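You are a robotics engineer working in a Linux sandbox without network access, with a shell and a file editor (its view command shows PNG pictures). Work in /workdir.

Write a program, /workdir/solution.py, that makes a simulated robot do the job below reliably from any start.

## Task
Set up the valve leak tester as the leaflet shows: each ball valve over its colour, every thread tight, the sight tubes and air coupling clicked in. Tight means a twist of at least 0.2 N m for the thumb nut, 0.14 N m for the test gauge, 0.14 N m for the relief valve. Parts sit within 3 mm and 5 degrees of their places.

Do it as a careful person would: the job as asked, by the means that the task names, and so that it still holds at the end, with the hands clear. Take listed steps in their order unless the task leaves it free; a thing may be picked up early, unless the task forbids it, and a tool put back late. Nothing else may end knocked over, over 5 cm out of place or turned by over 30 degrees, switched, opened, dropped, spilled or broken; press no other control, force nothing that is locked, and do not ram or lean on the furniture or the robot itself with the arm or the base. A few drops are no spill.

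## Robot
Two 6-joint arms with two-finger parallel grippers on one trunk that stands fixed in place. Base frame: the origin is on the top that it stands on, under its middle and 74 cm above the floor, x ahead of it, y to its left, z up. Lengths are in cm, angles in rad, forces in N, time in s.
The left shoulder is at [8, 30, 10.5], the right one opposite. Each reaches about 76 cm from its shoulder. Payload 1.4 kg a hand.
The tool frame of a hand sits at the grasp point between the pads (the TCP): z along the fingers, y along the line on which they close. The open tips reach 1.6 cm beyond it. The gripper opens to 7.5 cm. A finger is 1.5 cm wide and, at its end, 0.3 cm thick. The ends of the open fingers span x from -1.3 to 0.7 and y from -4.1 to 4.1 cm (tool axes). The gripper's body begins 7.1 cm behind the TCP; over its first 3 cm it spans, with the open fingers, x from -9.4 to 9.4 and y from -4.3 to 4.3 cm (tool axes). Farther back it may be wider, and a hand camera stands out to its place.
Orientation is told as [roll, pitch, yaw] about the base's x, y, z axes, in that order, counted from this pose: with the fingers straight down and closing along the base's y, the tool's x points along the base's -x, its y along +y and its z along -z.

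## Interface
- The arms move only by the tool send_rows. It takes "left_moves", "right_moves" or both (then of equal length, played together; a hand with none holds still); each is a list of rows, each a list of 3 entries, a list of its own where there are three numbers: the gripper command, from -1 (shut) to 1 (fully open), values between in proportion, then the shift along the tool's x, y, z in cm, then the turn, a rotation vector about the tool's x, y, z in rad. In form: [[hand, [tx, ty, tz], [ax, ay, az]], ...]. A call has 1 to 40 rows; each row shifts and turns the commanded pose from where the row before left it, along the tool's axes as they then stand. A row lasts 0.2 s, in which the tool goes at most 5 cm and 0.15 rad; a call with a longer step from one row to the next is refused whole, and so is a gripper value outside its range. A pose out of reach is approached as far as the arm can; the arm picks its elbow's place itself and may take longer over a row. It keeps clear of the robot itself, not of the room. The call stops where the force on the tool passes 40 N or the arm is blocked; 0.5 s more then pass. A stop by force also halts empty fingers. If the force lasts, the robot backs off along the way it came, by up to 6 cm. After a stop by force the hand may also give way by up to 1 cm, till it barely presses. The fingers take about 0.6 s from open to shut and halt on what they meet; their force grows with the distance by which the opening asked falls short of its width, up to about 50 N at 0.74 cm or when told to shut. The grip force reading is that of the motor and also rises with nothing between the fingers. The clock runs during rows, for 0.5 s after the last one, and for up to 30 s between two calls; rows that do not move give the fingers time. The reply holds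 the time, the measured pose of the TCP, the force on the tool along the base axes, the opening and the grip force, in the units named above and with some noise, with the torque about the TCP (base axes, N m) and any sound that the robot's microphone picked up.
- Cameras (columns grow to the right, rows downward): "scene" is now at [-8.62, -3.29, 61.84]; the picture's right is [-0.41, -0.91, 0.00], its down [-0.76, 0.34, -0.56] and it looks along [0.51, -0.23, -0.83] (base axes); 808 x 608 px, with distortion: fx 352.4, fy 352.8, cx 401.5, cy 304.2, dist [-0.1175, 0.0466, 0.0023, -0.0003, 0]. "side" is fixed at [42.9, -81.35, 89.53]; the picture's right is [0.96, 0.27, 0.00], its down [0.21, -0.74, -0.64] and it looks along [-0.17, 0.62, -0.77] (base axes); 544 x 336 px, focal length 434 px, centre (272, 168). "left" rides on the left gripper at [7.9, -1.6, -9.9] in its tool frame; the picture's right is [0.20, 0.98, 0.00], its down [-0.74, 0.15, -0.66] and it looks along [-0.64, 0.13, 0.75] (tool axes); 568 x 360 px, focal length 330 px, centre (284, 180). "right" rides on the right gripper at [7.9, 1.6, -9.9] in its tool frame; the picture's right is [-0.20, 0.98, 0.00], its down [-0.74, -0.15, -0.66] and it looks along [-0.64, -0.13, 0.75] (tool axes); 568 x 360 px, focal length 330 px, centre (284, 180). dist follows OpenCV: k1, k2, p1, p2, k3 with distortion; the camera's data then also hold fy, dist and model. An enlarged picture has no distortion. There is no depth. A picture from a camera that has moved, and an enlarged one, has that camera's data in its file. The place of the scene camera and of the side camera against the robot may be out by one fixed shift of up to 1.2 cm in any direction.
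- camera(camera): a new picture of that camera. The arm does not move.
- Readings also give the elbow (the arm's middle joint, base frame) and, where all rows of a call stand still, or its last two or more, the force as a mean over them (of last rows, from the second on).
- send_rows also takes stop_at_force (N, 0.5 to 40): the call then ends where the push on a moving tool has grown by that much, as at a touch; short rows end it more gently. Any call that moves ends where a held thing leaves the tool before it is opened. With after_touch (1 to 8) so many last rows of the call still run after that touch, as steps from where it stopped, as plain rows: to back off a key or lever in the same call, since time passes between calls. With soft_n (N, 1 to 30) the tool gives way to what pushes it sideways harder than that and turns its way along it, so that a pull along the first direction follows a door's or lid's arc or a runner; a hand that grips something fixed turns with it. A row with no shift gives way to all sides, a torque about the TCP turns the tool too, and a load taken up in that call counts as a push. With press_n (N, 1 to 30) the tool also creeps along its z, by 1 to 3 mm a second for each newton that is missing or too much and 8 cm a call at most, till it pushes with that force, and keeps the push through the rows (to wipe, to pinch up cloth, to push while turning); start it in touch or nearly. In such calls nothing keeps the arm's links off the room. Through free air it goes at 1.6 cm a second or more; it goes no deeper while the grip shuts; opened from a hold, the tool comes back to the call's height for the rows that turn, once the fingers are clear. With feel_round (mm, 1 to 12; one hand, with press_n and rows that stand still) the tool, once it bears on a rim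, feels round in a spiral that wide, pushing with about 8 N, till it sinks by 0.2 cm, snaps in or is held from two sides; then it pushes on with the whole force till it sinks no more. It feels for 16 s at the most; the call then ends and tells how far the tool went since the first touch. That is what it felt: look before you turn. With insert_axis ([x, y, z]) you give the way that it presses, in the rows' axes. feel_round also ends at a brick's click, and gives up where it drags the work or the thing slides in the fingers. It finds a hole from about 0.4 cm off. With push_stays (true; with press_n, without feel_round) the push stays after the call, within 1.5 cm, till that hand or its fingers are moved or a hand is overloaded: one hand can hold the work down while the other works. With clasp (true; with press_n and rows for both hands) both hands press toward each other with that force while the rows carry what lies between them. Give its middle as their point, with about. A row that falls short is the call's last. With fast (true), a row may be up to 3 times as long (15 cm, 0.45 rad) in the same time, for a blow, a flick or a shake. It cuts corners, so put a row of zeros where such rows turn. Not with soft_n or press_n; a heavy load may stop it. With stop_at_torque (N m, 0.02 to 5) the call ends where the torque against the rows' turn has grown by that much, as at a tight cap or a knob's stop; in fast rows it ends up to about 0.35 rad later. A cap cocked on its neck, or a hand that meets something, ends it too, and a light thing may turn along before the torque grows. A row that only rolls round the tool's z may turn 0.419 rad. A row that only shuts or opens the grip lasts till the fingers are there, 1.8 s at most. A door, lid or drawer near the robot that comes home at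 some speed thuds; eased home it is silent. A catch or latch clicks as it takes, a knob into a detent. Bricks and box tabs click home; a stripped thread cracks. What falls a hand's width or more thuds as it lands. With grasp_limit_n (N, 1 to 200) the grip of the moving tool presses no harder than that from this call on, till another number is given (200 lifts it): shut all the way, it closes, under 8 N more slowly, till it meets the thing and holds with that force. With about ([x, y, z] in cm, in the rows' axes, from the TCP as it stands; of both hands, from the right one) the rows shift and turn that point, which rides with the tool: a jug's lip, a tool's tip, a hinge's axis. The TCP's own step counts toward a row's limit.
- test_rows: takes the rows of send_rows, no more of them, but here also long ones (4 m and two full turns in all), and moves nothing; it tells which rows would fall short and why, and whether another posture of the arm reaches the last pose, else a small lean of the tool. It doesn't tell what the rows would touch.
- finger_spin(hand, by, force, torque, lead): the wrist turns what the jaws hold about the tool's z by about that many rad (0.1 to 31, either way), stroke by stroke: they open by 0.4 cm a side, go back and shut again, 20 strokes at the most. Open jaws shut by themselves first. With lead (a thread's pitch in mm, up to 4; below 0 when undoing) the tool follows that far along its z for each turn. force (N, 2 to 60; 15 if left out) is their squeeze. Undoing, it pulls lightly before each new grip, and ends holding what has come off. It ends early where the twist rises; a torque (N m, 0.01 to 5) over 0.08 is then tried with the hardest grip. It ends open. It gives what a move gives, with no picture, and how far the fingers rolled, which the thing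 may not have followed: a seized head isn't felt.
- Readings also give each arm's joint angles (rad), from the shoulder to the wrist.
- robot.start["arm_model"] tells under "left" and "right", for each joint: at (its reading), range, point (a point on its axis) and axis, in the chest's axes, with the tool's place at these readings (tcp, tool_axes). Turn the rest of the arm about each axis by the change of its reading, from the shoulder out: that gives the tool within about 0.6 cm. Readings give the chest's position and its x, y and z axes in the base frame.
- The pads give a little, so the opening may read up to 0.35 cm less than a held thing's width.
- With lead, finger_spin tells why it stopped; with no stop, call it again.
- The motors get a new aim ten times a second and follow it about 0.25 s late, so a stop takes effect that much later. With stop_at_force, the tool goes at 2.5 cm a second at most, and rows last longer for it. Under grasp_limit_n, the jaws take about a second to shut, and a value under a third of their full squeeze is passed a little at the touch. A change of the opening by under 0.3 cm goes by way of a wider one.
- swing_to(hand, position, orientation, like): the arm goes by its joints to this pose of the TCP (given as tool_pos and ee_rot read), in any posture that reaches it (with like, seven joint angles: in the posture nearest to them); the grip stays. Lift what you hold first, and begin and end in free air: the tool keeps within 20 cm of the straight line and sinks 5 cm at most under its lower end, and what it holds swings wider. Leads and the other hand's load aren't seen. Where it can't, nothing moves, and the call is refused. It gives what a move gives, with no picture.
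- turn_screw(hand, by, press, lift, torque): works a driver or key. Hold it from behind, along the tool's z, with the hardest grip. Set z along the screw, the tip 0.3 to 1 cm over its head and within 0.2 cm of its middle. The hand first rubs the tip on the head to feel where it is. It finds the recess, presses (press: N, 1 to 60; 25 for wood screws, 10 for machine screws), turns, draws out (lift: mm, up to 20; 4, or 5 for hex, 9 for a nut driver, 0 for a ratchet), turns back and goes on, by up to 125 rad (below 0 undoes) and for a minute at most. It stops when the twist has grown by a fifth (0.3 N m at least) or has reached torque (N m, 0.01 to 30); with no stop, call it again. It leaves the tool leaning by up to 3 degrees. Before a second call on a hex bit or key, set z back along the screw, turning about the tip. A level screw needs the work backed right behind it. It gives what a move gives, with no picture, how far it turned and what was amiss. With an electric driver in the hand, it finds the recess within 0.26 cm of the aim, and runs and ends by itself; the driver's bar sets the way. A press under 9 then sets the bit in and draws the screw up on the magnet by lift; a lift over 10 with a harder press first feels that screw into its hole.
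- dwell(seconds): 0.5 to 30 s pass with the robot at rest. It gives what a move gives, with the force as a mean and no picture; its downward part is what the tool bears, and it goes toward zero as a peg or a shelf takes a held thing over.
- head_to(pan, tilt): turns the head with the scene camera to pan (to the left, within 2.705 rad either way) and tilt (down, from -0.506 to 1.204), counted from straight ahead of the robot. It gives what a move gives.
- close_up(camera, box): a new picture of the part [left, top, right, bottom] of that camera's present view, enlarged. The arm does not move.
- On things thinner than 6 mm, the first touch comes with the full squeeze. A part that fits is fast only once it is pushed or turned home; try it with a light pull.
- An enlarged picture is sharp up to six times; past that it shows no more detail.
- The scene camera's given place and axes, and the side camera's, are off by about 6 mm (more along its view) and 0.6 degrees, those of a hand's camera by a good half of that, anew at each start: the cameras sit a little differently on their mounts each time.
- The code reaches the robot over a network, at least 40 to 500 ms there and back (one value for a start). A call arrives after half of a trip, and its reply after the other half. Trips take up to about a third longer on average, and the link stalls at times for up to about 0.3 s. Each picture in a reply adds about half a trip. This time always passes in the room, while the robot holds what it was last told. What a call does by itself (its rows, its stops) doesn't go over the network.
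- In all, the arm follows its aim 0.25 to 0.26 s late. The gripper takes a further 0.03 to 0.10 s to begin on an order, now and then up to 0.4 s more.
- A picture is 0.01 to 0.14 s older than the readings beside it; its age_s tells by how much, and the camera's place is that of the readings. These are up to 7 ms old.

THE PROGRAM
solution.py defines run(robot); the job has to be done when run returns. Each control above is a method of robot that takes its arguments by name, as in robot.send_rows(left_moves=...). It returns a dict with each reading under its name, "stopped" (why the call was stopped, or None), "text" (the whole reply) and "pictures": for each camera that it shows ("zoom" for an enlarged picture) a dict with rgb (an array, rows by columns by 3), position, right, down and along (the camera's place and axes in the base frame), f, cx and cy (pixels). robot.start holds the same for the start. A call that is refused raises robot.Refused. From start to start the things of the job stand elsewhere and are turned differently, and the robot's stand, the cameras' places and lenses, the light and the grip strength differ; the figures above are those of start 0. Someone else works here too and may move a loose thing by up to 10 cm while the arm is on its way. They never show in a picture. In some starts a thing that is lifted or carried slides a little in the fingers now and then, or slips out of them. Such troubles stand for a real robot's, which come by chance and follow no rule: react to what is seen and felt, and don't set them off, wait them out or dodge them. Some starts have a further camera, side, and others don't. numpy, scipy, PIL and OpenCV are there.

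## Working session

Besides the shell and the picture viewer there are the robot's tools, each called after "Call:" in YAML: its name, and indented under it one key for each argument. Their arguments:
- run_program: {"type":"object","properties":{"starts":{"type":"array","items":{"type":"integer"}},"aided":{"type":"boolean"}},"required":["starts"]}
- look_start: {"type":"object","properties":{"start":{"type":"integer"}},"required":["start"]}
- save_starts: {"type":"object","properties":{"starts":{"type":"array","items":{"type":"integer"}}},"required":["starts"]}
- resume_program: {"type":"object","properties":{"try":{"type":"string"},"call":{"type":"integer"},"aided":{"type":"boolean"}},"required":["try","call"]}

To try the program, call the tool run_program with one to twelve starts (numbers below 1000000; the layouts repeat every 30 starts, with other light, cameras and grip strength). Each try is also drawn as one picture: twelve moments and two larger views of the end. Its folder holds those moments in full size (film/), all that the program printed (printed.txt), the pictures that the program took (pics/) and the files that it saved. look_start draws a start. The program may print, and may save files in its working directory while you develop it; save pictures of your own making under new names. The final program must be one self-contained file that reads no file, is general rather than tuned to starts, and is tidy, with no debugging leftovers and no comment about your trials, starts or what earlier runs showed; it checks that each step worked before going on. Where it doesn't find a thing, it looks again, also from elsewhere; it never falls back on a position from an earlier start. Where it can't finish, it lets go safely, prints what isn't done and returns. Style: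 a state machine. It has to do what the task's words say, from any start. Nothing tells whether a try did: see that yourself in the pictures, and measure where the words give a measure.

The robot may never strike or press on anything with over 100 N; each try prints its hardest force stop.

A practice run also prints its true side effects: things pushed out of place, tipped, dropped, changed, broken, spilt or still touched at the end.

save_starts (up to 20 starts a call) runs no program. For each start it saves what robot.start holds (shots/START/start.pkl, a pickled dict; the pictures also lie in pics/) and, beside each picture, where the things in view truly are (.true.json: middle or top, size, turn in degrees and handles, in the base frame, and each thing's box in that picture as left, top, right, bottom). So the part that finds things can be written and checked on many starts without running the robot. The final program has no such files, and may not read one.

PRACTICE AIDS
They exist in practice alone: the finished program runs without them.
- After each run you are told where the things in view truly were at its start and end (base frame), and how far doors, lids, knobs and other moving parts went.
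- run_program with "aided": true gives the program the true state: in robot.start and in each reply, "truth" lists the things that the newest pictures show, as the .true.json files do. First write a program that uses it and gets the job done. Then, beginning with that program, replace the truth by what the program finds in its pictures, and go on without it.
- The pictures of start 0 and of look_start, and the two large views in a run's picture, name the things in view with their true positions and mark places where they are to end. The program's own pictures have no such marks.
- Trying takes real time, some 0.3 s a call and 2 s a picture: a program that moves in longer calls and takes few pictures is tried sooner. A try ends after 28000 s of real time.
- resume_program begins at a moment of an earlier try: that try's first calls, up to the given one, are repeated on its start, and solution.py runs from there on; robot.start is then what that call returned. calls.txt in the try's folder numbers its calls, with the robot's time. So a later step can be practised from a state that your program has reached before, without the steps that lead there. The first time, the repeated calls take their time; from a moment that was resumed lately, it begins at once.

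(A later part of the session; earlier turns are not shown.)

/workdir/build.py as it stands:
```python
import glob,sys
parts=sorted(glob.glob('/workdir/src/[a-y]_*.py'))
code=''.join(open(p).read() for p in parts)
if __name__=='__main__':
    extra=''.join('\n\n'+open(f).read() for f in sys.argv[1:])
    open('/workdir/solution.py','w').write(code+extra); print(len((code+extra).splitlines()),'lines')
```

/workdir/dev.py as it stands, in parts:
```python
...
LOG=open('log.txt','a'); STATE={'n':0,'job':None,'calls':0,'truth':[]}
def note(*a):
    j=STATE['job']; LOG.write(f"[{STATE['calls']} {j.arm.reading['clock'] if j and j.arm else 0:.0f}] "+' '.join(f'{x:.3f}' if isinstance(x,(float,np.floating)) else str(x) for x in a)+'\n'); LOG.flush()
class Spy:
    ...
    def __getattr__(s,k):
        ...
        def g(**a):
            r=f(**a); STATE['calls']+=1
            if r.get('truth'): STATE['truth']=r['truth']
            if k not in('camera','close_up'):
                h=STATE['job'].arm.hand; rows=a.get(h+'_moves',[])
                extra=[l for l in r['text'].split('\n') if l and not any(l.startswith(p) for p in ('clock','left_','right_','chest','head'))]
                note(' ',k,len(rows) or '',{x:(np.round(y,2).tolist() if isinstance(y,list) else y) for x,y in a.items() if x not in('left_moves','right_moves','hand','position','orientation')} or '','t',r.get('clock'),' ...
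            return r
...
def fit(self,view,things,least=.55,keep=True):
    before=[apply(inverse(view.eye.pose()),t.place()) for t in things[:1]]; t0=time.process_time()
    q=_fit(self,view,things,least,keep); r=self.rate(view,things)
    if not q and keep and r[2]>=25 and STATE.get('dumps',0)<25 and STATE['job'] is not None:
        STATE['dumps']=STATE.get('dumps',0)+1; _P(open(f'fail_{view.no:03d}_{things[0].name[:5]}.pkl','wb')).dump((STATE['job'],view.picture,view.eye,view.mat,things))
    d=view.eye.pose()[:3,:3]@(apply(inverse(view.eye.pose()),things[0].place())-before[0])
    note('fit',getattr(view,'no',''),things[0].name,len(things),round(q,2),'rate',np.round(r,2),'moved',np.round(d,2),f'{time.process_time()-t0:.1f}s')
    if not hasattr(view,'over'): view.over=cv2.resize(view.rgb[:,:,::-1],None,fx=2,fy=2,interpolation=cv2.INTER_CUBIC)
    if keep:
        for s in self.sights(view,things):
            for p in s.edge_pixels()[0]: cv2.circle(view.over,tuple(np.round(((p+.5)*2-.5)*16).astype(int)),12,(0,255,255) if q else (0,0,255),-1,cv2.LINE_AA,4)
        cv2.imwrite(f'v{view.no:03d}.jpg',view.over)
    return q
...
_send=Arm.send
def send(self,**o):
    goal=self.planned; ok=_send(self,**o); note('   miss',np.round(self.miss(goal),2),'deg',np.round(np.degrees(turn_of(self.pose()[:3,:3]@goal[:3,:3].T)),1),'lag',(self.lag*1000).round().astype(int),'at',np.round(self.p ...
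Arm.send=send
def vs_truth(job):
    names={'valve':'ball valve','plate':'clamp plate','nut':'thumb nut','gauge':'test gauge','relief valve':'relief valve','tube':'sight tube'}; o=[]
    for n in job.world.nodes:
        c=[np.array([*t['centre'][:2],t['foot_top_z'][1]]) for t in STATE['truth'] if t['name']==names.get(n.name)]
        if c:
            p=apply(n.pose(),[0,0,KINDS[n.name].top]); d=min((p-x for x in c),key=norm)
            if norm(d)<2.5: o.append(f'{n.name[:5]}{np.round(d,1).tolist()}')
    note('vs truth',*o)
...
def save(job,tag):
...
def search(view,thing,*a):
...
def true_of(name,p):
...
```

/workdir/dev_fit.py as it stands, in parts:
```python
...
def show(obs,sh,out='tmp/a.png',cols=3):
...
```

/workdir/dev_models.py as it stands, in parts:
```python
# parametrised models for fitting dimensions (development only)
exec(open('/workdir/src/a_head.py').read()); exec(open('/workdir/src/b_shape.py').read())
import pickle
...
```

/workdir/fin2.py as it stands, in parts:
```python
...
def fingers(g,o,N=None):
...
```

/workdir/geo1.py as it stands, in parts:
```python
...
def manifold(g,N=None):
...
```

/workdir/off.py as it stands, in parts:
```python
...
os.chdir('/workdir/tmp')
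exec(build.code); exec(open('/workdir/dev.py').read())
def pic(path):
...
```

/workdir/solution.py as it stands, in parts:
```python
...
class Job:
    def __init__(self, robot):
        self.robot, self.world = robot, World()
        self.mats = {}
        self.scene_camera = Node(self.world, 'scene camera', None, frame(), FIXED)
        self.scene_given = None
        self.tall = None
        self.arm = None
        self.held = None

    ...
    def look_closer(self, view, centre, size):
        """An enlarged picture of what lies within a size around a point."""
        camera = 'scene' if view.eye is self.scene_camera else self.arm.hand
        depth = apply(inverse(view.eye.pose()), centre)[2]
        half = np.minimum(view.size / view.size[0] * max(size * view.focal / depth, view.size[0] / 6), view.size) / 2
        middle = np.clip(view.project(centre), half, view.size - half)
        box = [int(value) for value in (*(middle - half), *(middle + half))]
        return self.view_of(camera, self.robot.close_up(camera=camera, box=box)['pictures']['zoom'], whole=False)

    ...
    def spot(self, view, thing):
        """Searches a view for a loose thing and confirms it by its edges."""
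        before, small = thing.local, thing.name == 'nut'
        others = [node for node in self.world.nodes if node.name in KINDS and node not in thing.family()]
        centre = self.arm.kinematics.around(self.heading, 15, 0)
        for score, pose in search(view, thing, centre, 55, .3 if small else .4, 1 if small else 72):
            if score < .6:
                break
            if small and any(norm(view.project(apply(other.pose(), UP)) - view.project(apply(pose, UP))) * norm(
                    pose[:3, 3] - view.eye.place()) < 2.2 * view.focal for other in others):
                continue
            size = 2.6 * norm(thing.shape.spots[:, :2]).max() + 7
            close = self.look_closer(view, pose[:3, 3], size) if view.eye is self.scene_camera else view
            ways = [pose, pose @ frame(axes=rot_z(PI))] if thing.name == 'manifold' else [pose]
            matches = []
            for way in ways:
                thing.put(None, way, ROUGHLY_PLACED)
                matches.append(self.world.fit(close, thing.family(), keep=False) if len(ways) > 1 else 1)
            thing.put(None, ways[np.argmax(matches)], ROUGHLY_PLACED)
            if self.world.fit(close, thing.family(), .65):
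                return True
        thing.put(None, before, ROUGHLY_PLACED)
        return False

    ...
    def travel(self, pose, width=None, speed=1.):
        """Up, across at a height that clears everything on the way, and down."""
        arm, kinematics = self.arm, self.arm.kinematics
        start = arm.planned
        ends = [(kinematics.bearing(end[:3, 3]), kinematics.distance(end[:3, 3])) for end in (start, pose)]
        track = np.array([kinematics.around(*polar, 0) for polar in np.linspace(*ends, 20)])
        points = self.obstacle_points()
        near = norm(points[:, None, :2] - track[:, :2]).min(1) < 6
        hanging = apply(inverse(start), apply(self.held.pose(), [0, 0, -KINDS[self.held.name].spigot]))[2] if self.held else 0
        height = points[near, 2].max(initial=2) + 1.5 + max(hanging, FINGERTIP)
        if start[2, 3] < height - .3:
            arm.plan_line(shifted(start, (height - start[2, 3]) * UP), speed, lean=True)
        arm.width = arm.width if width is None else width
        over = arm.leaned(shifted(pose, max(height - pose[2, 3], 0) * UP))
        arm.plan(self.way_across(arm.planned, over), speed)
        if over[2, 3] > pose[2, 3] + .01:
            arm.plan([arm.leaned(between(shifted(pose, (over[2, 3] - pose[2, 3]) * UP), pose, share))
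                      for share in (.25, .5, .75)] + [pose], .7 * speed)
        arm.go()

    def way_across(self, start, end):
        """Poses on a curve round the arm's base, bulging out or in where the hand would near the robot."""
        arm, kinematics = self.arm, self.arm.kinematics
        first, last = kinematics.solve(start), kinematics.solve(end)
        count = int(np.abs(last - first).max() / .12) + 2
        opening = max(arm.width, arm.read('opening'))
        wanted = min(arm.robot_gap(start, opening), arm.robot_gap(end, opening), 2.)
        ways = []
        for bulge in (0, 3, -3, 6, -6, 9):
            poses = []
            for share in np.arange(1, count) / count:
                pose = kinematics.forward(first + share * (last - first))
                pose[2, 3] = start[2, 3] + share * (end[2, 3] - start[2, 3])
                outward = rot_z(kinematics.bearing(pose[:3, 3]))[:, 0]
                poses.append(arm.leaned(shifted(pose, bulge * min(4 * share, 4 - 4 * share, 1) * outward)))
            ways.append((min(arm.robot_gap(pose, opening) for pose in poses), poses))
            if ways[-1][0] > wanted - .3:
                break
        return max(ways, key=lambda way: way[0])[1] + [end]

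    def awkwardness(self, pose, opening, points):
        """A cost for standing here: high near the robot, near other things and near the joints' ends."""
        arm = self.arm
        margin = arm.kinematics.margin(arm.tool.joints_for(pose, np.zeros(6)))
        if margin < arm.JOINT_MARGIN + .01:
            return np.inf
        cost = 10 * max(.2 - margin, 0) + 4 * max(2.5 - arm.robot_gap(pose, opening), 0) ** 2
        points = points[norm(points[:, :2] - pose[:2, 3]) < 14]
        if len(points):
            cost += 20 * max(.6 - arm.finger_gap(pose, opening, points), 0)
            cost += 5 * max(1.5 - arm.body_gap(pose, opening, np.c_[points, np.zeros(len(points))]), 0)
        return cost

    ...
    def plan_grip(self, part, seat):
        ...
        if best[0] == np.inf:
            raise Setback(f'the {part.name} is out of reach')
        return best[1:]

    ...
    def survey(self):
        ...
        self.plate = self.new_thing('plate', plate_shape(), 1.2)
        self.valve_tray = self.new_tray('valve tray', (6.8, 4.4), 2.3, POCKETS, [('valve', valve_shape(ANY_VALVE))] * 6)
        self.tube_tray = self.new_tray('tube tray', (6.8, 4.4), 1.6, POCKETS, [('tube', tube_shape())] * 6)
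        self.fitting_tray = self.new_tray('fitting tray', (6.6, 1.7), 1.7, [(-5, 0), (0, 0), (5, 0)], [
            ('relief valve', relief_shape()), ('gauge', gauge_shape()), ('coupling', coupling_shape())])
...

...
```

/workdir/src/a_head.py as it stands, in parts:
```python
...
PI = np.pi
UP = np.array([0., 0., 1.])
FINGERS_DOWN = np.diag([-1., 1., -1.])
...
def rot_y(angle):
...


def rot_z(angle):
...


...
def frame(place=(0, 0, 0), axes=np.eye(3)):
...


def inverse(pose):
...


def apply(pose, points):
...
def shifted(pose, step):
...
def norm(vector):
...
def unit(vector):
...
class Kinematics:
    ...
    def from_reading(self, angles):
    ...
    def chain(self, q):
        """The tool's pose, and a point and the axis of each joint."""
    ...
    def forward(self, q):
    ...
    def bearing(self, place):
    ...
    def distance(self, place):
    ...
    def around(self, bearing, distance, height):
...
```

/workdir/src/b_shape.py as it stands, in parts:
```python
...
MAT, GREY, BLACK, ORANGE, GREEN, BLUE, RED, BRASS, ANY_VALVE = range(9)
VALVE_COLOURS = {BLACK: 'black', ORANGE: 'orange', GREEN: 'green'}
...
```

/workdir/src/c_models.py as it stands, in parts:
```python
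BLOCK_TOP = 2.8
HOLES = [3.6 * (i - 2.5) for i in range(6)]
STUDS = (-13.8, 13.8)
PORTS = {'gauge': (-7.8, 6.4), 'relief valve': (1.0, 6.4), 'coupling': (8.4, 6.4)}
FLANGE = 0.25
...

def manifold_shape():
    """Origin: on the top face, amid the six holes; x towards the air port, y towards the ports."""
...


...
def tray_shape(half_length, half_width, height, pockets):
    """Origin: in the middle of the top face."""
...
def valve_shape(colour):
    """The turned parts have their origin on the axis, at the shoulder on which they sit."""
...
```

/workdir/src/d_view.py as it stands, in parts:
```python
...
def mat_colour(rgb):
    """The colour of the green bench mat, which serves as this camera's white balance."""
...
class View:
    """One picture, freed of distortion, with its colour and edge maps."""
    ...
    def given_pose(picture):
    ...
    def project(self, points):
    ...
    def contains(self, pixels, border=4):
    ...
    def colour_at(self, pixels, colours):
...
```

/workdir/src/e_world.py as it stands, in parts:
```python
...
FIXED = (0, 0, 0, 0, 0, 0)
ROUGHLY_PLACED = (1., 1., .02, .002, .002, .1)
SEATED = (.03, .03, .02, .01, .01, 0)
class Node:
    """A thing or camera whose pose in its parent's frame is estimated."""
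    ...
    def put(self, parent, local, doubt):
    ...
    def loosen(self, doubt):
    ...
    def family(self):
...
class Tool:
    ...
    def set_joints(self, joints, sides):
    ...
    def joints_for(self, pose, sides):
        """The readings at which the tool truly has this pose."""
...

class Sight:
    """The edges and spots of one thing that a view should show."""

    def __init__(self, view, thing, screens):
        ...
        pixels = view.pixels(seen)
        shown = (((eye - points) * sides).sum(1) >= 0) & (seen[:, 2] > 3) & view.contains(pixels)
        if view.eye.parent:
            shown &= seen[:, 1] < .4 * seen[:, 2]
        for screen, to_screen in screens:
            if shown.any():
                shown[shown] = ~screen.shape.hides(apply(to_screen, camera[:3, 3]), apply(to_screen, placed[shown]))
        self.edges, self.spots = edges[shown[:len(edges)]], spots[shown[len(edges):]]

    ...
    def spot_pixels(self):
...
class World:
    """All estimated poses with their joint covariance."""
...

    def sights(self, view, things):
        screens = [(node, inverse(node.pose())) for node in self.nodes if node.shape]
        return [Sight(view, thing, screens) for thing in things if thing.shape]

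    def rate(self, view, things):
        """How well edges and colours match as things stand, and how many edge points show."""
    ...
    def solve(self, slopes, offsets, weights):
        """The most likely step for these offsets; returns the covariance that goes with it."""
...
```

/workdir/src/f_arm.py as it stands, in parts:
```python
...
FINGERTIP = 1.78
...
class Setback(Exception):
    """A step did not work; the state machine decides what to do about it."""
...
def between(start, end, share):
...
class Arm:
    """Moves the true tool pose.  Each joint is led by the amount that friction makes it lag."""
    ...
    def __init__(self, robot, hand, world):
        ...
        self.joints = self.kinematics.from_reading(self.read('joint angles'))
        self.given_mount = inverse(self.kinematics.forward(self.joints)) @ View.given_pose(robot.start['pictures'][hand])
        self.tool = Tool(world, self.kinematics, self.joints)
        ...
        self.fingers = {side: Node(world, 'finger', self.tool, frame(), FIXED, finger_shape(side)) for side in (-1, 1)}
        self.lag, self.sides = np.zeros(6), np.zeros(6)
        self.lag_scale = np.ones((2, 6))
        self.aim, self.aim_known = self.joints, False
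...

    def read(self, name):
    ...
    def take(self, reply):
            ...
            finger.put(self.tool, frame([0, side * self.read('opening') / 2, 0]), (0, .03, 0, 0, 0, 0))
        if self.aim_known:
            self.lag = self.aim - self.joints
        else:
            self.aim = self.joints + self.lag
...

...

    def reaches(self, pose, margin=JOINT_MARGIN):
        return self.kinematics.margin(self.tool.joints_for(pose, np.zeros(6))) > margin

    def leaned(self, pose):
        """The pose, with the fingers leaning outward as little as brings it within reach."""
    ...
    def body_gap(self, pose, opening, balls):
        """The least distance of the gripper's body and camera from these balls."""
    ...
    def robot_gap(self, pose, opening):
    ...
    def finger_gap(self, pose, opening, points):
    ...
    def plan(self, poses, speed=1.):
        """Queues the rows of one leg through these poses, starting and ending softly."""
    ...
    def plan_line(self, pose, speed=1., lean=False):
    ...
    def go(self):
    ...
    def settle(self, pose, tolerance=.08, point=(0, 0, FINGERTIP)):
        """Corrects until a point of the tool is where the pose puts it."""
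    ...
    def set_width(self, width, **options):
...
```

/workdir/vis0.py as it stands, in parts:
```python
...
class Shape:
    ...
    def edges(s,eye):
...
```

```bash
cd /workdir; python3 - <<'E'
p='src/b_shape.py'; s=open(p).read()
s+='''

class Balls(Shape):
    """A part of the robot, as far as it hides things: rows of x, y, z and radius."""

    def __init__(self, balls):
        super().__init__()
        self.balls = balls

    def hides(self, eye, points):
        rays, centres = points - eye, self.balls[:, :3] - eye
        shares = (rays @ centres.T / (rays ** 2).sum(1)[:, None]).clip(0, 1)
        return (norm(shares[..., None] * rays[:, None] - centres) < self.balls[:, 3]).any(1)
'''
open(p,'w').write(s)

p='src/e_world.py'; s=open(p).read()
s=s.replace('''    def sights(self, view, things):
        screens = [(node, inverse(node.pose())) for node in self.nodes if node.shape]
        return [Sight(view, thing, screens) for thing in things if thing.shape]
''','''    def screens(self, eye):
        """All that may hide something from a camera; the forearm is behind the hand's camera."""
        return [(node.shape, inverse(node.pose())) for node in self.nodes
                if node.shape and not (eye.parent and node.name == 'forearm')]

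    def sights(self, view, things):
        screens = self.screens(view.eye)
        return [Sight(view, thing, screens) for thing in things if thing.shape]
''')
s=s.replace('''        for screen, to_screen in screens:
            if shown.any():
                shown[shown] = ~screen.shape.hides(apply(to_screen, camera[:3, 3]), apply(to_screen, placed[shown]))
''','''        shown[shown] = unhidden(screens, camera[:3, 3], placed[shown])
        self.share = shown.sum() / facing.sum()
''').replace('''        shown = (((eye - points) * sides).sum(1) >= 0) & (seen[:, 2] > 3) & view.contains(pixels)
''','''        facing = ((eye - points) * sides).sum(1) >= 0
        shown = facing & (seen[:, 2] > 3) & view.contains(pixels)
''').replace('''class Sight:''','''def unhidden(screens, eye, points):
    shown = np.ones(len(points), bool)
    for shape, to_shape in screens:
        if shown.any():
            shown[shown] = ~shape.hides(apply(to_shape, eye), apply(to_shape, points[shown]))
    return shown


class Sight:''')
open(p,'w').write(s)

p='src/f_arm.py'; s=open(p).read()
s=s.replace('''        self.lag, self.sides = np.zeros(6), np.zeros(6)
''','''        self.links = [Node(world, name, None, frame(), FIXED) for name in ('upper arm', 'forearm')]
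        self.lag, self.sides = np.zeros(6), np.zeros(6)
''').replace('''        if self.aim_known:
            self.lag = self.aim - self.joints
        else:''','''        for link, balls in zip(self.links, self.balls(self.joints)):
            link.shape = Balls(balls)
        if self.aim_known:
            self.lag = self.aim - self.joints
        else:''').replace('''    def reaches(self''','''    def balls(self, joints):
        """The room that the arm takes up, below and beyond its elbow."""
        tool, (base, shoulder, elbow, pitch, wrist, _), _ = self.kinematics.chain(joints)
        hand = np.c_[apply(tool, [(-4, -6, -8), (-4, 0, -8), (-4, 6, -8), (-2, -3, -3), (-2, 3, -3), (7, 0, -11)]),
                     (4.5, 5, 4.5, 3.5, 3.5, 3.5)]
        return (np.vstack([np.linspace([*base[:2], 1, 4.6], [*shoulder, 5.3], 5), np.linspace([*shoulder, 4], [*elbow, 6.5], 9)]),
                np.vstack([np.linspace([*elbow, 7], [*pitch, 6], 8), np.linspace([*pitch, 6], [*wrist, 6], 3), hand]))

    def reaches(self''')
open(p,'w').write(s)
E
cat > src/g_job.py <<'E'


# ---------------------------------------------------------------- the bench

POCKETS = [(x, y) for x in (-4.6, 0, 4.6) for y in (-2.3, 2.3)]
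SQUARES = np.array([(x + .65, -2.83, -.9) for x in HOLES])


class Kind:
    """A kind of part and how it is held; heights are counted from its shoulder."""

    def __init__(self, shape, width, tips, top, lead_in, squeeze, spare=.7, torque=0., click=False):
        self.shape, self.width, self.tips, self.top, self.lead_in = shape, width, tips, top, lead_in
        self.squeeze, self.opening, self.torque, self.click = squeeze, width + 2 * spare, torque, click


KINDS = {'valve': Kind(lambda: valve_shape(ANY_VALVE), 1.3, .55, 1.7, 1.7, 25),
         'plate': Kind(plate_shape, 4.4, .15, 1.2, 3., 50),
         'nut': Kind(nut_shape, 2.75, .45, 1.5, 1.8, 25, torque=.2),
         'gauge': Kind(gauge_shape, 4.2, 1.1, 2.8, 1.1, 25, torque=.14),
         'relief valve': Kind(relief_shape, 2.6, 1.3, 3.05, 1.1, 25, torque=.14),
         'coupling': Kind(coupling_shape, 1.7, .7, 2.45, 1.1, 30, click=True),
         'tube': Kind(tube_shape, 2.05, 3.2, 5.3, 1., 30, .55, click=True)}


class Part(Node):
    """A thing that has to go to a seat on the manifold."""

    def __init__(self, world, name, parent, local):
        self.kind = KINDS[name]
        super().__init__(world, name, parent, local, SEATED, self.kind.shape())
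        self.colour = np.zeros(len(VALVE_COLOURS))


class Bench:
    """What is known of the things on the bench, and the means to look at them."""
    AWAY = np.array([-200, 0, 0])

    def __init__(self, robot):
        self.robot, self.world = robot, World()
        self.mats, self.scene_given = {}, None
        self.scene_camera = Node(self.world, 'scene camera', None, frame(), FIXED)
        self.manifold = Node(self.world, 'manifold', None, frame(self.AWAY + BLOCK_TOP * UP), FIXED, manifold_shape())
        self.plate = Part(self.world, 'plate', None, frame(self.AWAY + 1.2 * UP))
        self.nuts = [Part(self.world, 'nut', None, frame(self.AWAY)) for _ in STUDS]
        self.trays = [self.new_tray('valve tray', (6.8, 4.4, 2.3), POCKETS, ['valve'] * 6),
                      self.new_tray('tube tray', (6.8, 4.4, 1.6), POCKETS, ['tube'] * 6),
                      self.new_tray('fitting tray', (6.6, 1.7, 1.7), [(-5, 0), (0, 0), (5, 0)],
                                    ['relief valve', 'gauge', 'coupling'])]
        self.parts = [node for node in self.world.nodes if isinstance(node, Part)]
        self.strip = np.zeros((6, len(VALVE_COLOURS)))
        view = self.view_of('scene', robot.start['pictures']['scene'])
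        place = search(view, self.manifold, (30, 0), 55, .6, 36)[0][1][:3, 3]
        self.arm = Arm(robot, 'left' if place[1] > 0 else 'right', self.world)
        self.heading = self.arm.kinematics.bearing(place)
        self.middle = self.arm.kinematics.around(self.heading, 15, 0)
        self.cells = self.middle + np.mgrid[-65:66, -65:66, 0:1].reshape(3, -1).T
        self.seen_bare, self.seen_covered = np.zeros((2, len(self.cells)), bool)
        self.walls = np.zeros((0, 3))

    def new_tray(self, name, size, pockets, parts):
        tray = Node(self.world, name, None, frame(self.AWAY + size[2] * UP), FIXED, tray_shape(*size, pockets))
        for pocket, part in zip(pockets, parts):
            Part(self.world, part, tray, frame([*pocket, 0]))
        return tray

    def view_of(self, camera, picture, whole=True):
        if whole and camera not in self.mats:
            colour = mat_colour(picture['rgb'])
            if colour is not None:
                self.mats[camera] = colour
        given = View.given_pose(picture)
        if camera == 'scene':
            if self.scene_given is None or np.abs(given - self.scene_given).max() > .02:
                self.scene_given = given
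                self.scene_camera.put(None, given, (.8, .8, 1., .01, .01, .01))
            eye = self.scene_camera
        else:
            self.arm.tool.set_joints(self.arm.kinematics.solve(given @ inverse(self.arm.given_mount)), self.arm.sides)
            eye = self.arm.camera
        return View(picture, self.mats.get(camera, self.mats['scene']), eye)

    def look(self, camera=None):
        camera = camera or self.arm.hand
        view = self.view_of(camera, self.robot.camera(camera=camera)['pictures'][camera])
        if camera == 'scene':
            self.note_cover(view)
        else:
            self.world.fit(view, list(self.arm.fingers.values()), .65)
        return view

    def look_closer(self, view, centre, size):
        """An enlarged picture of what lies within a size around a point."""
        camera = 'scene' if view.eye is self.scene_camera else self.arm.hand
        depth = apply(inverse(view.eye.pose()), centre)[2]
        half = np.minimum(view.size / view.size[0] * max(size * view.focal / depth, view.size[0] / 6), view.size) / 2
        middle = np.clip(view.project(centre), half, view.size - half)
        box = [int(value) for value in (*(middle - half), *(middle + half))]
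        return self.view_of(camera, self.robot.close_up(camera=camera, box=box)['pictures']['zoom'], whole=False)

    def shown(self, view, points):
        return view.contains(view.project(points)) & unhidden(self.world.screens(view.eye), view.eye.place(), points)

    def note_cover(self, view):
        """Notes where the scene camera sees the bare mat and where something else."""
        shown = self.shown(view, self.cells)
        bare = view.colour_at(view.project(self.cells[shown]), MAT) > .3
        self.seen_bare[shown] |= bare
        self.seen_covered[shown] |= ~bare

    def raise_walls(self):
        """Whatever covers the mat and is no known thing is taken to be as tall as a bin."""
        known = [node for node in self.world.nodes if node.shape and node.name != 'forearm']
        foreign = self.seen_covered & ~self.seen_bare & (norm(self.cells - self.arm.kinematics.base * [1, 1, 0]) > 14)
        foreign &= unhidden([(node.shape, inverse(node.pose())) for node in known], self.scene_camera.place(), self.cells)
        grid = cv2.morphologyEx(foreign.reshape(131, 131).astype(np.uint8), cv2.MORPH_OPEN, np.ones((7, 7)))
        cells = self.cells[grid.ravel() > 0]
        cells = cells[(cells[:, :2].round() % 2 == 0).all(1)]
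        self.walls = np.vstack([cells + height * UP for height in (3, 8, 12)])

    def obstacles(self, skip=()):
        return np.vstack([apply(node.pose(), node.shape.edges[:, :3]) for node in self.world.nodes
                          if node.shape and node.parent is not self.arm.tool and node not in skip])

    def fit(self, view, thing, least=.6):
        """Fits a thing and what sits on it, and notes the colours that show."""
        match = self.world.fit(view, thing.family(), least)
        if match and thing is self.manifold:
            self.read_strip(view)
        for valve in thing.family() if match else ():
            if valve.name == 'valve':
                pixels = self.world.sights(view, [valve])[0].spot_pixels()[0]
                valve.colour += [view.colour_at(pixels, colour).sum() / 16 for colour in VALVE_COLOURS]
        return match

    def read_strip(self, view):
        pose, eye = self.manifold.pose(), view.eye.place()
        for square, votes in zip(SQUARES, self.strip):
            points = apply(pose, square + np.mgrid[-1:2, 0:1, -1:2].reshape(3, -1).T * .25)
            fineness = unit(points[4] - eye) @ pose[:3, 1] * view.focal / norm(points[4] - eye)
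            if fineness > 4 and self.shown(view, points).all():
                votes += [view.colour_at(view.project(points), colour).mean() for colour in VALVE_COLOURS]

    def spot(self, view, thing):
        """Searches a view for a loose thing and confirms it by its edges."""
        before, small = thing.local, thing.name == 'nut'
        others = np.array([apply(part.pose(), 1.5 * UP) for part in self.parts if part not in thing.family()])
        thing.put(None, shifted(before, self.AWAY), FIXED)
        for score, pose in search(view, thing, self.middle, 55, .3 if small else .4, 1 if small else 72):
            ray = unit(apply(pose, 1.5 * UP) - view.eye.place())
            if score < .6 or small and norm(np.cross(others - view.eye.place(), ray)).min() < 2.2:
                continue
            thing.put(None, pose, ROUGHLY_PLACED)
            if self.world.sights(view, [thing])[0].share < (.6 if thing is self.manifold else .8 if thing is self.plate else .4):
                continue
            size = 2.6 * norm(thing.shape.spots[:, :2]).max() + 7
            close = self.look_closer(view, pose[:3, 3], size) if view.eye is self.scene_camera else view
            if thing is self.manifold:
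                ways, matches = [pose, pose @ frame(axes=rot_z(PI))], []
                for way in ways:
                    thing.put(None, way, ROUGHLY_PLACED)
                    matches.append(self.world.fit(close, [thing], keep=False))
                thing.put(None, ways[np.argmax(matches)], ROUGHLY_PLACED)
            if self.fit(close, thing, .68):
                return True
        thing.put(None, before, ROUGHLY_PLACED)
        return False


# ---------------------------------------------------------------- ways and grips

YAWS = np.radians(np.arange(-110, 111, 10))
TILTS = (0, .15, -.15, .3, -.3, .45, -.45, .6, -.6, .75)


class Planner:
    """Chooses poses that keep the wide gripper clear of the robot and of the things."""

    def __init__(self, bench):
        self.bench, self.arm, self.kinematics = bench, bench.arm, bench.arm.kinematics

    def awkwardness(self, pose, opening, points):
        """A cost for standing here: high near the robot, near other things and near the joints' ends."""
        arm, walls = self.arm, self.bench.walls
        margin = self.kinematics.margin(arm.tool.joints_for(pose, np.zeros(6)))
        if margin < arm.JOINT_MARGIN + .01:
            return np.inf
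        cost = 10 * max(.2 - margin, 0) + 4 * max(2.5 - arm.robot_gap(pose, opening), 0) ** 2
        points, walls = (some[norm(some[:, :2] - pose[:2, 3]) < 16] for some in (points, walls))
        if len(points):
            cost += 20 * max(.6 - arm.finger_gap(pose, opening, points), 0)
            cost += 5 * max(1.5 - arm.body_gap(pose, opening, np.c_[points, np.zeros(len(points))]), 0)
        if len(walls):
            cost += max(1.5 - arm.body_gap(pose, opening, np.c_[walls, np.ones(len(walls))]), 0)
        return cost

    def stances(self, part, pose):
        """The poses that are the same to a part as this one, each with a cost."""
        if part.name == 'plate':
            return [(0, pose), (0, pose @ frame(axes=rot_z(PI)))]
        return [(.4 * abs(yaw), frame(pose[:3, 3], rot_z(self.kinematics.bearing(pose[:3, 3]) + yaw))) for yaw in YAWS]

    @staticmethod
    def grip(kind, tilt=0., offset=0.):
        """The tool's pose in the frame of the part that it holds."""
        axes = rot_y(-tilt) @ FINGERS_DOWN
        height = kind.tips + .5 * abs(np.sin(tilt)) + .5 * np.cos(tilt)
        return frame(np.array([offset, 0, height]) - (FINGERTIP - .5) * axes[:, 2], axes)

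    def best_stance(self, part, pose, grip, points, rise):
        best = (np.inf, None)
        for cost, stance in sorted(self.stances(part, pose), key=lambda option: option[0]):
            if cost < best[0]:
                cost += self.awkwardness(stance @ grip, part.kind.opening, points)
            if cost < best[0]:
                cost += .5 * self.awkwardness(shifted(stance @ grip, rise * UP), part.kind.opening, points)
            if cost < best[0]:
                best = (cost, stance)
        return best

    def best_grip(self, part, seat):
        """A grip that serves both for taking and for placing a part, and the stance for taking it."""
        kind, points = part.kind, self.bench.obstacles(skip=[part])
        offsets = (0, -1.8, 1.8, -3.6, 3.6, -5.4, 5.4, -7.2, 7.2) if part.name == 'plate' else (0,)
        rise, best = max(kind.top - kind.tips, kind.lead_in) + .5, (np.inf, None, None)
        for cost, tilt, offset in sorted((6 * abs(tilt) + .1 * offset ** 2, tilt, offset) for tilt in TILTS for offset in offsets):
            if cost < best[0]:
                grip = self.grip(kind, tilt, offset)
                taking, stance = self.best_stance(part, part.pose(), grip, points, kind.top - kind.tips + .8)
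                cost += taking + self.best_stance(part, seat, grip, points, rise)[0]
                if cost < best[0]:
                    best = (cost, grip, stance)
        if best[0] == np.inf:
            raise Setback(f'the {part.name} is out of reach')
        return best[1:]

    def lookout(self, target, yaw, width, distances=(0, 3, -3, 6), height=10.):
        """A pose near a point from which the hand's camera sees it, with about this yaw."""
        points, options = self.bench.obstacles(), []
        for turn in YAWS[np.abs(YAWS - yaw) < .8]:
            for back in distances:
                pose = self.kinematics.pose(target, turn)
                pose = shifted(pose, pose[:3, 0] * back + (height - target[2]) * UP)
                options.append((self.awkwardness(pose, width, points) + abs(turn - yaw) + .2 * abs(back - distances[0]), pose))
        return min(options, key=lambda option: option[0])

    def travel(self, pose, width=None, speed=1.):
        """Up, across at a height that clears everything on the way, and down."""
        arm, kinematics = self.arm, self.kinematics
        start, carried = arm.planned, [node for node in self.bench.parts if node.parent is arm.tool]
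        ends = [(kinematics.bearing(end[:3, 3]), kinematics.distance(end[:3, 3])) for end in (start, pose)]
        track = np.array([kinematics.around(*polar, 0) for polar in np.linspace(*ends, 20)])
        points = self.bench.obstacles()
        near = norm(points[:, None, :2] - track[:, :2]).min(1) < (18 if self.bench.plate in carried else 6)
        hanging = max([FINGERTIP] + [part.local[2, 3] + min(part.kind.lead_in, 1.7) for part in carried])
        height = points[near, 2].max(initial=2) + 1.2 + hanging
        if start[2, 3] < height - .3:
            arm.plan_line(shifted(start, (height - start[2, 3]) * UP), speed, lean=True)
        arm.width = arm.width if width is None else width
        over = arm.leaned(shifted(pose, max(height - pose[2, 3], 0) * UP))
        arm.plan(self.way_across(arm.planned, over), speed)
        if over[2, 3] > pose[2, 3] + .01:
            arm.plan([arm.leaned(between(shifted(pose, (over[2, 3] - pose[2, 3]) * UP), pose, share))
                      for share in (.25, .5, .75)] + [pose], .7 * speed)
        arm.go()

    def way_across(self, start, end):
        """Poses on a curve round the arm's base, bulging out or in where the hand would near the robot."""
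        arm, kinematics = self.arm, self.kinematics
        first, last = kinematics.solve(start), kinematics.solve(end)
        count = int(np.abs(last - first).max() / .12) + 2
        opening = max(arm.width, arm.read('opening'))
        wanted = min(arm.robot_gap(start, opening), arm.robot_gap(end, opening), 2.)
        ways = []
        for bulge in (0, 3, -3, 6, -6, 9):
            poses = []
            for share in np.arange(1, count) / count:
                pose = kinematics.forward(first + share * (last - first))
                pose[2, 3] = start[2, 3] + share * (end[2, 3] - start[2, 3])
                outward = rot_z(kinematics.bearing(pose[:3, 3]))[:, 0]
                poses.append(arm.leaned(shifted(pose, bulge * min(4 * share, 4 - 4 * share, 1) * outward)))
            ways.append((min(arm.robot_gap(pose, opening) for pose in poses), poses))
            if ways[-1][0] > wanted - .3:
                break
        return max(ways, key=lambda way: way[0])[1] + [end]
E
cat > src/h_job.py <<'E'


# ---------------------------------------------------------------- the job

class Job:
    def __init__(self, robot):
        self.bench = Bench(robot)
        self.robot, self.arm, self.world = robot, self.bench.arm, self.bench.world
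        self.planner = Planner(self.bench)
        self.part = self.seat = self.stance = None

    def find(self, things, tour=(1, -1, 0, 1.8, -1.8, .5, -.5)):
        """Looks for things with both cameras, from here and then from several lookouts."""
        arm, bench = self.arm, self.bench
        for turn in (None, *tour):
            if turn is not None:
                place = arm.kinematics.around(bench.heading + turn * arm.kinematics.side, 22, 15)
                cost, pose = self.planner.lookout(place, 0, arm.width, (0,), 15)
                if cost > 5:
                    continue
                self.planner.travel(pose)
            for camera in ('scene', arm.hand):
                view = bench.look(camera)
                things = [thing for thing in things if not bench.spot(view, thing)]
                if not things:
                    return
        raise Setback(f'the {things[0].name} is not to be seen')

    def survey(self):
        bench = self.bench
        self.find([bench.manifold, bench.plate, *bench.trays, *bench.nuts])
        bench.raise_walls()

    def calibrate(self):
        bench = self.bench
        for x, yaw, height, width in ((0, 0, 14, 7.5), (-7, 1.3, 10, 4.5), (7, -1.3, 10, 2.), (0, 0, 10, 3.)):
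            target = apply(bench.manifold.pose(), [x, 2, 0])
            self.planner.travel(self.planner.lookout(target, yaw, width, np.array([0, 3, -3, -6, -9]) + (height - 8) / 2, height)[1], width)
            view = bench.look()
            bench.fit(view, bench.manifold)
            bench.fit(view, bench.plate)

    def check_loose(self, part):
        """Looks whether a part still stands where it was, and refines its place."""
        owner = part.parent or part
        owner.loosen((.1, .1, 0, 0, 0, .01))
        view = self.bench.look()
        return self.bench.fit(view, owner, .62) and self.world.rate(view, [part])[0] > .5

    def check_held(self):
        view = self.bench.look()
        self.part.loosen((.03, .01, .03, .005, .01, .003 * (self.part.name == 'plate')))
        self.world.fit(view, [self.part])
        self.bench.fit(view, self.bench.manifold)
        return view

    def seat_pose(self):
        return self.bench.manifold.pose() @ frame(self.seat)

    def fetch(self):
        arm, part, kind = self.arm, self.part, self.part.kind
        grip, stance = self.planner.best_grip(part, self.seat_pose())
        part.local = part.local @ inverse(part.pose()) @ stance
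        self.planner.travel(shifted(part.pose() @ grip, (kind.top - kind.tips + .8) * UP), kind.opening)
        if not self.check_loose(part):
            raise Setback(f'the {part.name} has moved')
        arm.plan_line(shifted(part.pose() @ grip, (kind.top - kind.tips + .3) * UP), .5)
        arm.plan_line(part.pose() @ grip, .5)
        arm.go()
        self.check_loose(part)
        arm.settle(part.pose() @ grip, .15)
        opening = arm.set_width(0, grasp_limit_n=kind.squeeze)
        if not kind.width - .45 < opening < kind.width + .2:
            raise Setback(f'the fingers missed the {part.name}')
        local = inverse(arm.pose()) @ part.pose()
        local[1, 3] = 0
        part.put(arm.tool, local, (.1, .03, .08, .015, .03, .015 * (part.name == 'plate')))
        arm.plan_line(shifted(arm.pose(), (min(kind.lead_in, 1.7) + .8) * UP), .5, lean=True)
        arm.go()
        self.check_held()

    def tool_over_seat(self, height):
        """The tool's pose that stands the held part upright at a height over its seat."""
        return shifted(self.seat_pose() @ self.stance, height * UP) @ inverse(self.part.local)

    def carry(self):
        part, kind = self.part, self.part.kind
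        _, stance = self.planner.best_stance(part, self.seat_pose(), inverse(part.local), self.bench.obstacles(), kind.lead_in + .5)
        self.stance = inverse(self.seat_pose()) @ stance
        self.planner.travel(self.arm.leaned(self.tool_over_seat(kind.lead_in + 1.2)), speed=.6 if part.name == 'plate' else 1)
        self.check_held()
        self.arm.plan_line(self.tool_over_seat(kind.lead_in + .35), .3)
        self.arm.go()
        self.check_held()
        self.arm.settle(self.tool_over_seat(kind.lead_in + .25), .12)

    def offset(self):
        return self.part.place() - self.seat_pose()[:3, 3]

    def lower(self, height):
        self.arm.plan_line(self.tool_over_seat(height), .3)
        self.arm.go()
        return self.offset()[2] - height

    def release(self):
        arm, part = self.arm, self.part
        arm.set_width(part.kind.opening)
        part.put(self.bench.manifold, frame(self.seat) @ self.stance, (.1, .1, .1, .02, .02, 0))
        arm.plan_line(shifted(arm.pose(), (part.kind.top - part.kind.tips + 1) * UP), .6, lean=True)
        arm.go()
        self.bench.fit(self.bench.look(), self.bench.manifold)
E
cat > exp3.py <<'E'
def look_at(job,tag):
    v=job.bench.look(); z=job.bench.look_closer(v,job.part.place(),10); cv2.imwrite(f'z_{tag}.png',z.rgb[:,:,::-1])
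def run(robot):
    robot=Spy(robot); job=STATE['job']=Job(robot); b=job.bench; job.survey(); vs_truth(job); job.calibrate(); vs_truth(job); save(job,'cal')
    arm=job.arm; note('strip',b.strip.round(1).tolist()); valves=b.trays[0].family()[1:]; note([v.colour.round(1).tolist() for v in valves])
    for i in range(6):
        job.part=[v for v in valves if v.parent is b.trays[0] and v.colour.argmax()==b.strip[i].argmax()][0]; job.seat=[HOLES[i],0,0]
        job.fetch(); note('held',job.part.local[:3,3],job.part.local[:3,2]); job.carry(); note('off',job.offset())
        for h in (1.2,-.15): job.lower(h); note('off',job.offset())
        job.release(); note('placed',job.part.local[:3,3],true_of('ball valve',job.part.place()))
    save(job,'valves')
    job.part=b.plate; job.seat=[0,0,FLANGE]
    job.fetch(); note('held',job.part.local[:3,3],job.part.local[:3,:3]); job.carry(); note('off',job.offset()); look_at(job,'plate'); save(job,'platehover')
    for h in (2.4,1.6,.8,-.15):
        m=job.lower(h); job.check_held(); note('off',job.offset(),true_of('clamp plate',job.part.place()))
        if m>.4: return
    job.release(); note('placed',job.part.local[:3,3],true_of('clamp plate',job.part.place())); save(job,'plate')
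E
sed -i 's/def vs_truth(job):/def vs_truth(job):/' dev.py; python3 - <<'E'
s=open('/workdir/dev.py').read()
s=s.replace("    j=STATE['job']; LOG","    j=STATE['job']; LOG").replace("extra=[l for l in r['text'].split('\\n') if l and not any(l.startswith(p) for p in ('clock','left_','right_','chest','head'))]","extra=[l for l in r['text'].split('\\n') if l and 'joints allow' not in l and not any(l.startswith(p) for p in ('clock','left_','right_','chest','head'))]")
s=s.replace("    goal=self.planned; ok=_send(self,**o);","    goal=self.planned; q0=self.kinematics.from_reading(self.read('joint angles')); want=self.joints; l0=getattr(self,'l0',q0*0); l1=self.lag; ok=_send(self,**o); self.l0=self.lag; open('lag.txt','a').write(json.dumps([x.tolist() for x in (q0,want,self.joints,l0,l1,self.lag)])+'\\n');")
s=s.replace("note('fit',","(things[0].name=='finger' and q>.7) or note('fit',")
open('/workdir/dev.py','w').write(s)
E
python3 build.py dev.py exp3.py
```

```text
1514 lines
```

Call:
run_program:
  starts: [1,6,3]
  aided: true

```text
start 1: the program crashed; ended at 1 s after 2 calls; force stops 0; side effects: none; picture: runs/011_start1/film.png
truly, at the start (base frame, cm): ball valve middle [17.1, 58.0, 2.3], turned -166.0 degrees; ball valve middle [20.4, 63.5, 2.3], turned -166.0 degrees; ball valve middle [22.7, 54.6, 2.3], turned -166.0 degrees; ball valve middle [16.0, 62.4, 2.3], turned -166.0 degrees; ball valve middle [21.5, 59.1, 2.3], turned -166.0 degrees; ball valve middle [18.2, 53.5, 2.3], turned -166.0 degrees; clamp plate middle [41.5, 36.0, 1.8], turned -83.0 degrees; thumb nut middle [29.1, 58.5, 0.8], turned 159.0 degrees; sight tube middle [20.9, 10.2, 3.8], turned -154.0 degrees; sight tube middle [23.0, 6.0, 3.8], turned -154.0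 degrees; sight tube middle [25.0, 1.9, 3.8], turned -154.0 degrees; sight tube middle [25.1, 12.2, 3.8], turned -154.0 degrees; sight tube middle [27.1, 8.0, 3.8], turned -154.0 degrees; sight tube middle [29.1, 3.9, 3.8], turned -154.0 degrees; test gauge middle [40.7, 3.8, 2.6], turned -61.0 degrees; relief valve middle [38.2, 8.2, 2.7], turned -61.0 degrees
truly, at the end (base frame, cm): ball valve middle [17.1, 58.0, 2.3], turned -166.0 degrees; ball valve middle [20.4, 63.5, 2.3], turned -166.0 degrees; ball valve middle [22.7, 54.6, 2.3], turned -166.0 degrees; ball valve middle [16.0, 62.4, 2.3], turned -166.0 degrees; ball valve middle [21.5, 59.1, 2.3], turned -166.0 degrees; ball valve middle [18.2, 53.5, 2.3], turned -166.0 degrees; clamp plate middle [41.5, 36.0, 1.8], turned -83.0 degrees; thumb nut middle [29.1, 58.5, 0.8], turned 159.0 degrees; sight tube middle [20.9, 10.2, 3.8], turned -154.0 degrees; sight tube middle [23.0, 6.0, 3.8], turned -154.0 degrees; sight tube middle [25.0, 1.9, 3.8], turned -154.0 degrees; sight tube middle [25.1, 12.2, 3.8], turned -154.0 degrees; sight tube middle [27.1, 8.0, 3.8], turned -154.0 degrees; sight tube middle [29.1, 3.9, 3.8], turned -154.0 degrees; test gauge middle [40.7, 3.8, 2.6], turned -61.0 degrees; relief valve middle [38.2, 8.2, 2.7], turned -61.0 degrees
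Traceback (most recent call last):
  File "solution.py", line 1501, in run
    robot=Spy(robot); job=STATE['job']=Job(robot); b=job.bench; job.survey(); vs_truth(job); job.calibrate(); vs_truth(job); save(job,'cal')
                                                                ~~~~~~~~~~^^
  File "solution.py", line 1349, in survey
    self.find([bench.manifold, bench.plate, *bench.trays, *bench.nuts])
    ~~~~~~~~~^^^^^^^^^^^^^^^^^^^^^^^^^^^^^^^^^^^^^^^^^^^^^^^^^^^^^^^^^^
  File "solution.py", line 1342, in find
    things = [thing for thing in things if not bench.spot(view, thing)]
                                               ~~~~~~~~~~^^^^^^^^^^^^^
  File "solution.py", line 1197, in spot
    if self.fit(close, thing, .68):
       ~~~~~~~~^^^^^^^^^^^^^^^^^^^
  File "solution.py", line 1160, in fit
    match = self.world.fit(view, thing.family(), least)
  File "solution.py", line 1456, in fit
    STATE['dumps']=STATE.get('dumps',0)+1; _P(open(f'fail_{view.no:03d}_{things[0].name[:5]}.pkl','wb')).dump((STATE['job'],view.picture,view.eye,view.mat,things))
                                           ~~~~~~~~~~~~~~~~~~~~~~~~~~~~~~~~~~~~~~~~~~~~~~~~~~~~~~~~~~~~~~~~~~^^^^^^^^^^^^^^^^^^^^^^^^^^^^^^^^^^^^^^^^^^^^^^^^^^^^^^
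_pickle.PicklingError: Can't pickle <function plate_shape at 0x7fe1137ee980>: import of module '<run_path>' failed

start 6: the program crashed; ended at 8 s after 7 calls; force stops 0; side effects: none; picture: runs/011_start6/film.png
truly, at the start (base frame, cm): ball valve middle [10.1, -15.5, 2.3], turned -106.0 degrees; ball valve middle [7.0, -9.7, 2.3], turned -106.0 degrees; ball valve middle [15.9, -12.4, 2.3], turned -106.0 degrees; ball valve middle [5.7, -14.2, 2.3], turned -106.0 degrees; ball valve middle [11.5, -11.1, 2.3], turned -106.0 degrees; ball valve middle [14.6, -16.8, 2.3], turned -106.0 degrees; clamp plate middle [42.5, -3.4, 1.8], turned -31.0 degrees; thumb nut middle [17.6, 13.9, 0.8], turned -141.0 degrees; thumb nut middle [15.2, 4.9, 0.8], turned -156.0 degrees; sight tube middle [39.6, -31.0, 3.8], turned -169.0 degrees; sight tube middle [40.5, -35.5, 3.8], turned -169.0 degrees; sight tube middle [41.3, -40.0, 3.8], turned -169.0 degrees; sight tube middle [44.1, -30.1, 3.8], turned -169.0 degrees; sight tube middle [45.0, -34.6, 3.8], turned -169.0 degrees; sight tube middle [45.8, -39.1, 3.8], turned -169.0 degrees; test gauge middle [61.4, -24.3, 2.6], turned -39.0 degrees
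truly, at the end (base frame, cm): ball valve middle [10.1, -15.5, 2.3], turned -106.0 degrees; ball valve middle [7.0, -9.7, 2.3], turned -106.0 degrees; ball valve middle [15.9, -12.4, 2.3], turned -106.0 degrees; ball valve middle [5.7, -14.2, 2.3], turned -106.0 degrees; ball valve middle [11.5, -11.1, 2.3], turned -106.0 degrees; ball valve middle [14.6, -16.8, 2.3], turned -106.0 degrees; clamp plate middle [42.5, -3.4, 1.8], turned -31.0 degrees; thumb nut middle [17.6, 13.9, 0.8], turned -141.0 degrees; thumb nut middle [15.2, 4.9, 0.8], turned -156.0 degrees; sight tube middle [39.6, -31.0, 3.8], turned -169.0 degrees; sight tube middle [40.5, -35.5, 3.8], turned -169.0 degrees; sight tube middle [41.3, -40.0, 3.8], turned -169.0 degrees; sight tube middle [44.1, -30.1, 3.8], turned -169.0 degrees; sight tube middle [45.0, -34.6, 3.8], turned -169.0 degrees; sight tube middle [45.8, -39.1, 3.8], turned -169.0 degrees; test gauge middle [61.4, -24.3, 2.6], turned -39.0 degrees
Traceback (most recent call last):
  File "solution.py", line 1501, in run
    robot=Spy(robot); job=STATE['job']=Job(robot); b=job.bench; job.survey(); vs_truth(job); job.calibrate(); vs_truth(job); save(job,'cal')
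                                                                ~~~~~~~~~~^^
  File "solution.py", line 1349, in survey
    self.find([bench.manifold, bench.plate, *bench.trays, *bench.nuts])
    ~~~~~~~~~^^^^^^^^^^^^^^^^^^^^^^^^^^^^^^^^^^^^^^^^^^^^^^^^^^^^^^^^^^
  File "solution.py", line 1342, in find
    things = [thing for thing in things if not bench.spot(view, thing)]
                                               ~~~~~~~~~~^^^^^^^^^^^^^
  File "solution.py", line 1197, in spot
    if self.fit(close, thing, .68):
       ~~~~~~~~^^^^^^^^^^^^^^^^^^^
  File "solution.py", line 1160, in fit
    match = self.world.fit(view, thing.family(), least)
  File "solution.py", line 1456, in fit
    STATE['dumps']=STATE.get('dumps',0)+1; _P(open(f'fail_{view.no:03d}_{things[0].name[:5]}.pkl','wb')).dump((STATE['job'],view.picture,view.eye,view.mat,things))
                                           ~~~~~~~~~~~~~~~~~~~~~~~~~~~~~~~~~~~~~~~~~~~~~~~~~~~~~~~~~~~~~~~~~~^^^^^^^^^^^^^^^^^^^^^^^^^^^^^^^^^^^^^^^^^^^^^^^^^^^^^^
_pickle.PicklingError: Can't pickle <function plate_shape at 0x7f8903f1e980>: import of module '<run_path>' failed

start 3: the program crashed; ended at 12 s after 7 calls; force stops 0; side effects: none; picture: runs/011_start3/film.png
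truly, at the start (base frame, cm): ball valve middle [7.8, 58.0, 2.3], turned -164.0 degrees; ball valve middle [10.9, 63.7, 2.3], turned -164.0 degrees; ball valve middle [13.5, 54.8, 2.3], turned -164.0 degrees; ball valve middle [6.5, 62.4, 2.3], turned -164.0 degrees; ball valve middle [12.2, 59.3, 2.3], turned -164.0 degrees; ball valve middle [9.1, 53.5, 2.3], turned -164.0 degrees; clamp plate middle [32.8, 31.4, 1.8], turned -101.0 degrees; thumb nut middle [31.3, 64.9, 0.8], turned 141.0 degrees; thumb nut middle [34.1, 53.0, 0.8], turned -171.0 degrees; sight tube middle [13.0, 8.1, 3.8], turned 156.0 degrees; sight tube middle [11.1, 3.9, 3.8], turned 156.0 degrees; sight tube middle [9.3, -0.3, 3.8], turned 156.0 degrees; sight tube middle [17.2, 6.2, 3.8], turned 156.0 degrees; sight tube middle [15.4, 2.0, 3.8], turned 156.0 degrees; sight tube middle [13.5, -2.2, 3.8], turned 156.0 degrees; test gauge middle [32.5, 7.1, 2.6], turned -83.0 degrees
truly, at the end (base frame, cm): ball valve middle [7.8, 58.0, 2.3], turned -164.0 degrees; ball valve middle [10.9, 63.7, 2.3], turned -164.0 degrees; ball valve middle [13.5, 54.8, 2.3], turned -164.0 degrees; ball valve middle [6.5, 62.4, 2.3], turned -164.0 degrees; ball valve middle [12.2, 59.3, 2.3], turned -164.0 degrees; ball valve middle [9.1, 53.5, 2.3], turned -164.0 degrees; clamp plate middle [32.8, 31.4, 1.8], turned -101.0 degrees; thumb nut middle [31.3, 64.9, 0.8], turned 141.0 degrees; thumb nut middle [34.1, 53.0, 0.8], turned -171.0 degrees; sight tube middle [13.0, 8.1, 3.8], turned 156.0 degrees; sight tube middle [11.1, 3.9, 3.8], turned 156.0 degrees; sight tube middle [9.3, -0.3, 3.8], turned 156.0 degrees; sight tube middle [17.2, 6.2, 3.8], turned 156.0 degrees; sight tube middle [15.4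, 2.0, 3.8], turned 156.0 degrees; sight tube middle [13.5, -2.2, 3.8], turned 156.0 degrees; test gauge middle [32.5, 7.1, 2.6], turned -83.0 degrees
Traceback (most recent call last):
  File "solution.py", line 1501, in run
    robot=Spy(robot); job=STATE['job']=Job(robot); b=job.bench; job.survey(); vs_truth(job); job.calibrate(); vs_truth(job); save(job,'cal')
                                                                ~~~~~~~~~~^^
  File "solution.py", line 1349, in survey
    self.find([bench.manifold, bench.plate, *bench.trays, *bench.nuts])
    ~~~~~~~~~^^^^^^^^^^^^^^^^^^^^^^^^^^^^^^^^^^^^^^^^^^^^^^^^^^^^^^^^^^
  File "solution.py", line 1342, in find
    things = [thing for thing in things if not bench.spot(view, thing)]
                                               ~~~~~~~~~~^^^^^^^^^^^^^
  File "solution.py", line 1197, in spot
    if self.fit(close, thing, .68):
       ~~~~~~~~^^^^^^^^^^^^^^^^^^^
  File "solution.py", line 1160, in fit
    match = self.world.fit(view, thing.family(), least)
  File "solution.py", line 1456, in fit
    STATE['dumps']=STATE.get('dumps',0)+1; _P(open(f'fail_{view.no:03d}_{things[0].name[:5]}.pkl','wb')).dump((STATE['job'],view.picture,view.eye,view.mat,things))
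                                           ~~~~~~~~~~~~~~~~~~~~~~~~~~~~~~~~~~~~~~~~~~~~~~~~~~~~~~~~~~~~~~~~~~^^^^^^^^^^^^^^^^^^^^^^^^^^^^^^^^^^^^^^^^^^^^^^^^^^^^^^
_pickle.PicklingError: Can't pickle <function plate_shape at 0x7f01ea7fe980>: import of module '<run_path>' failed
```

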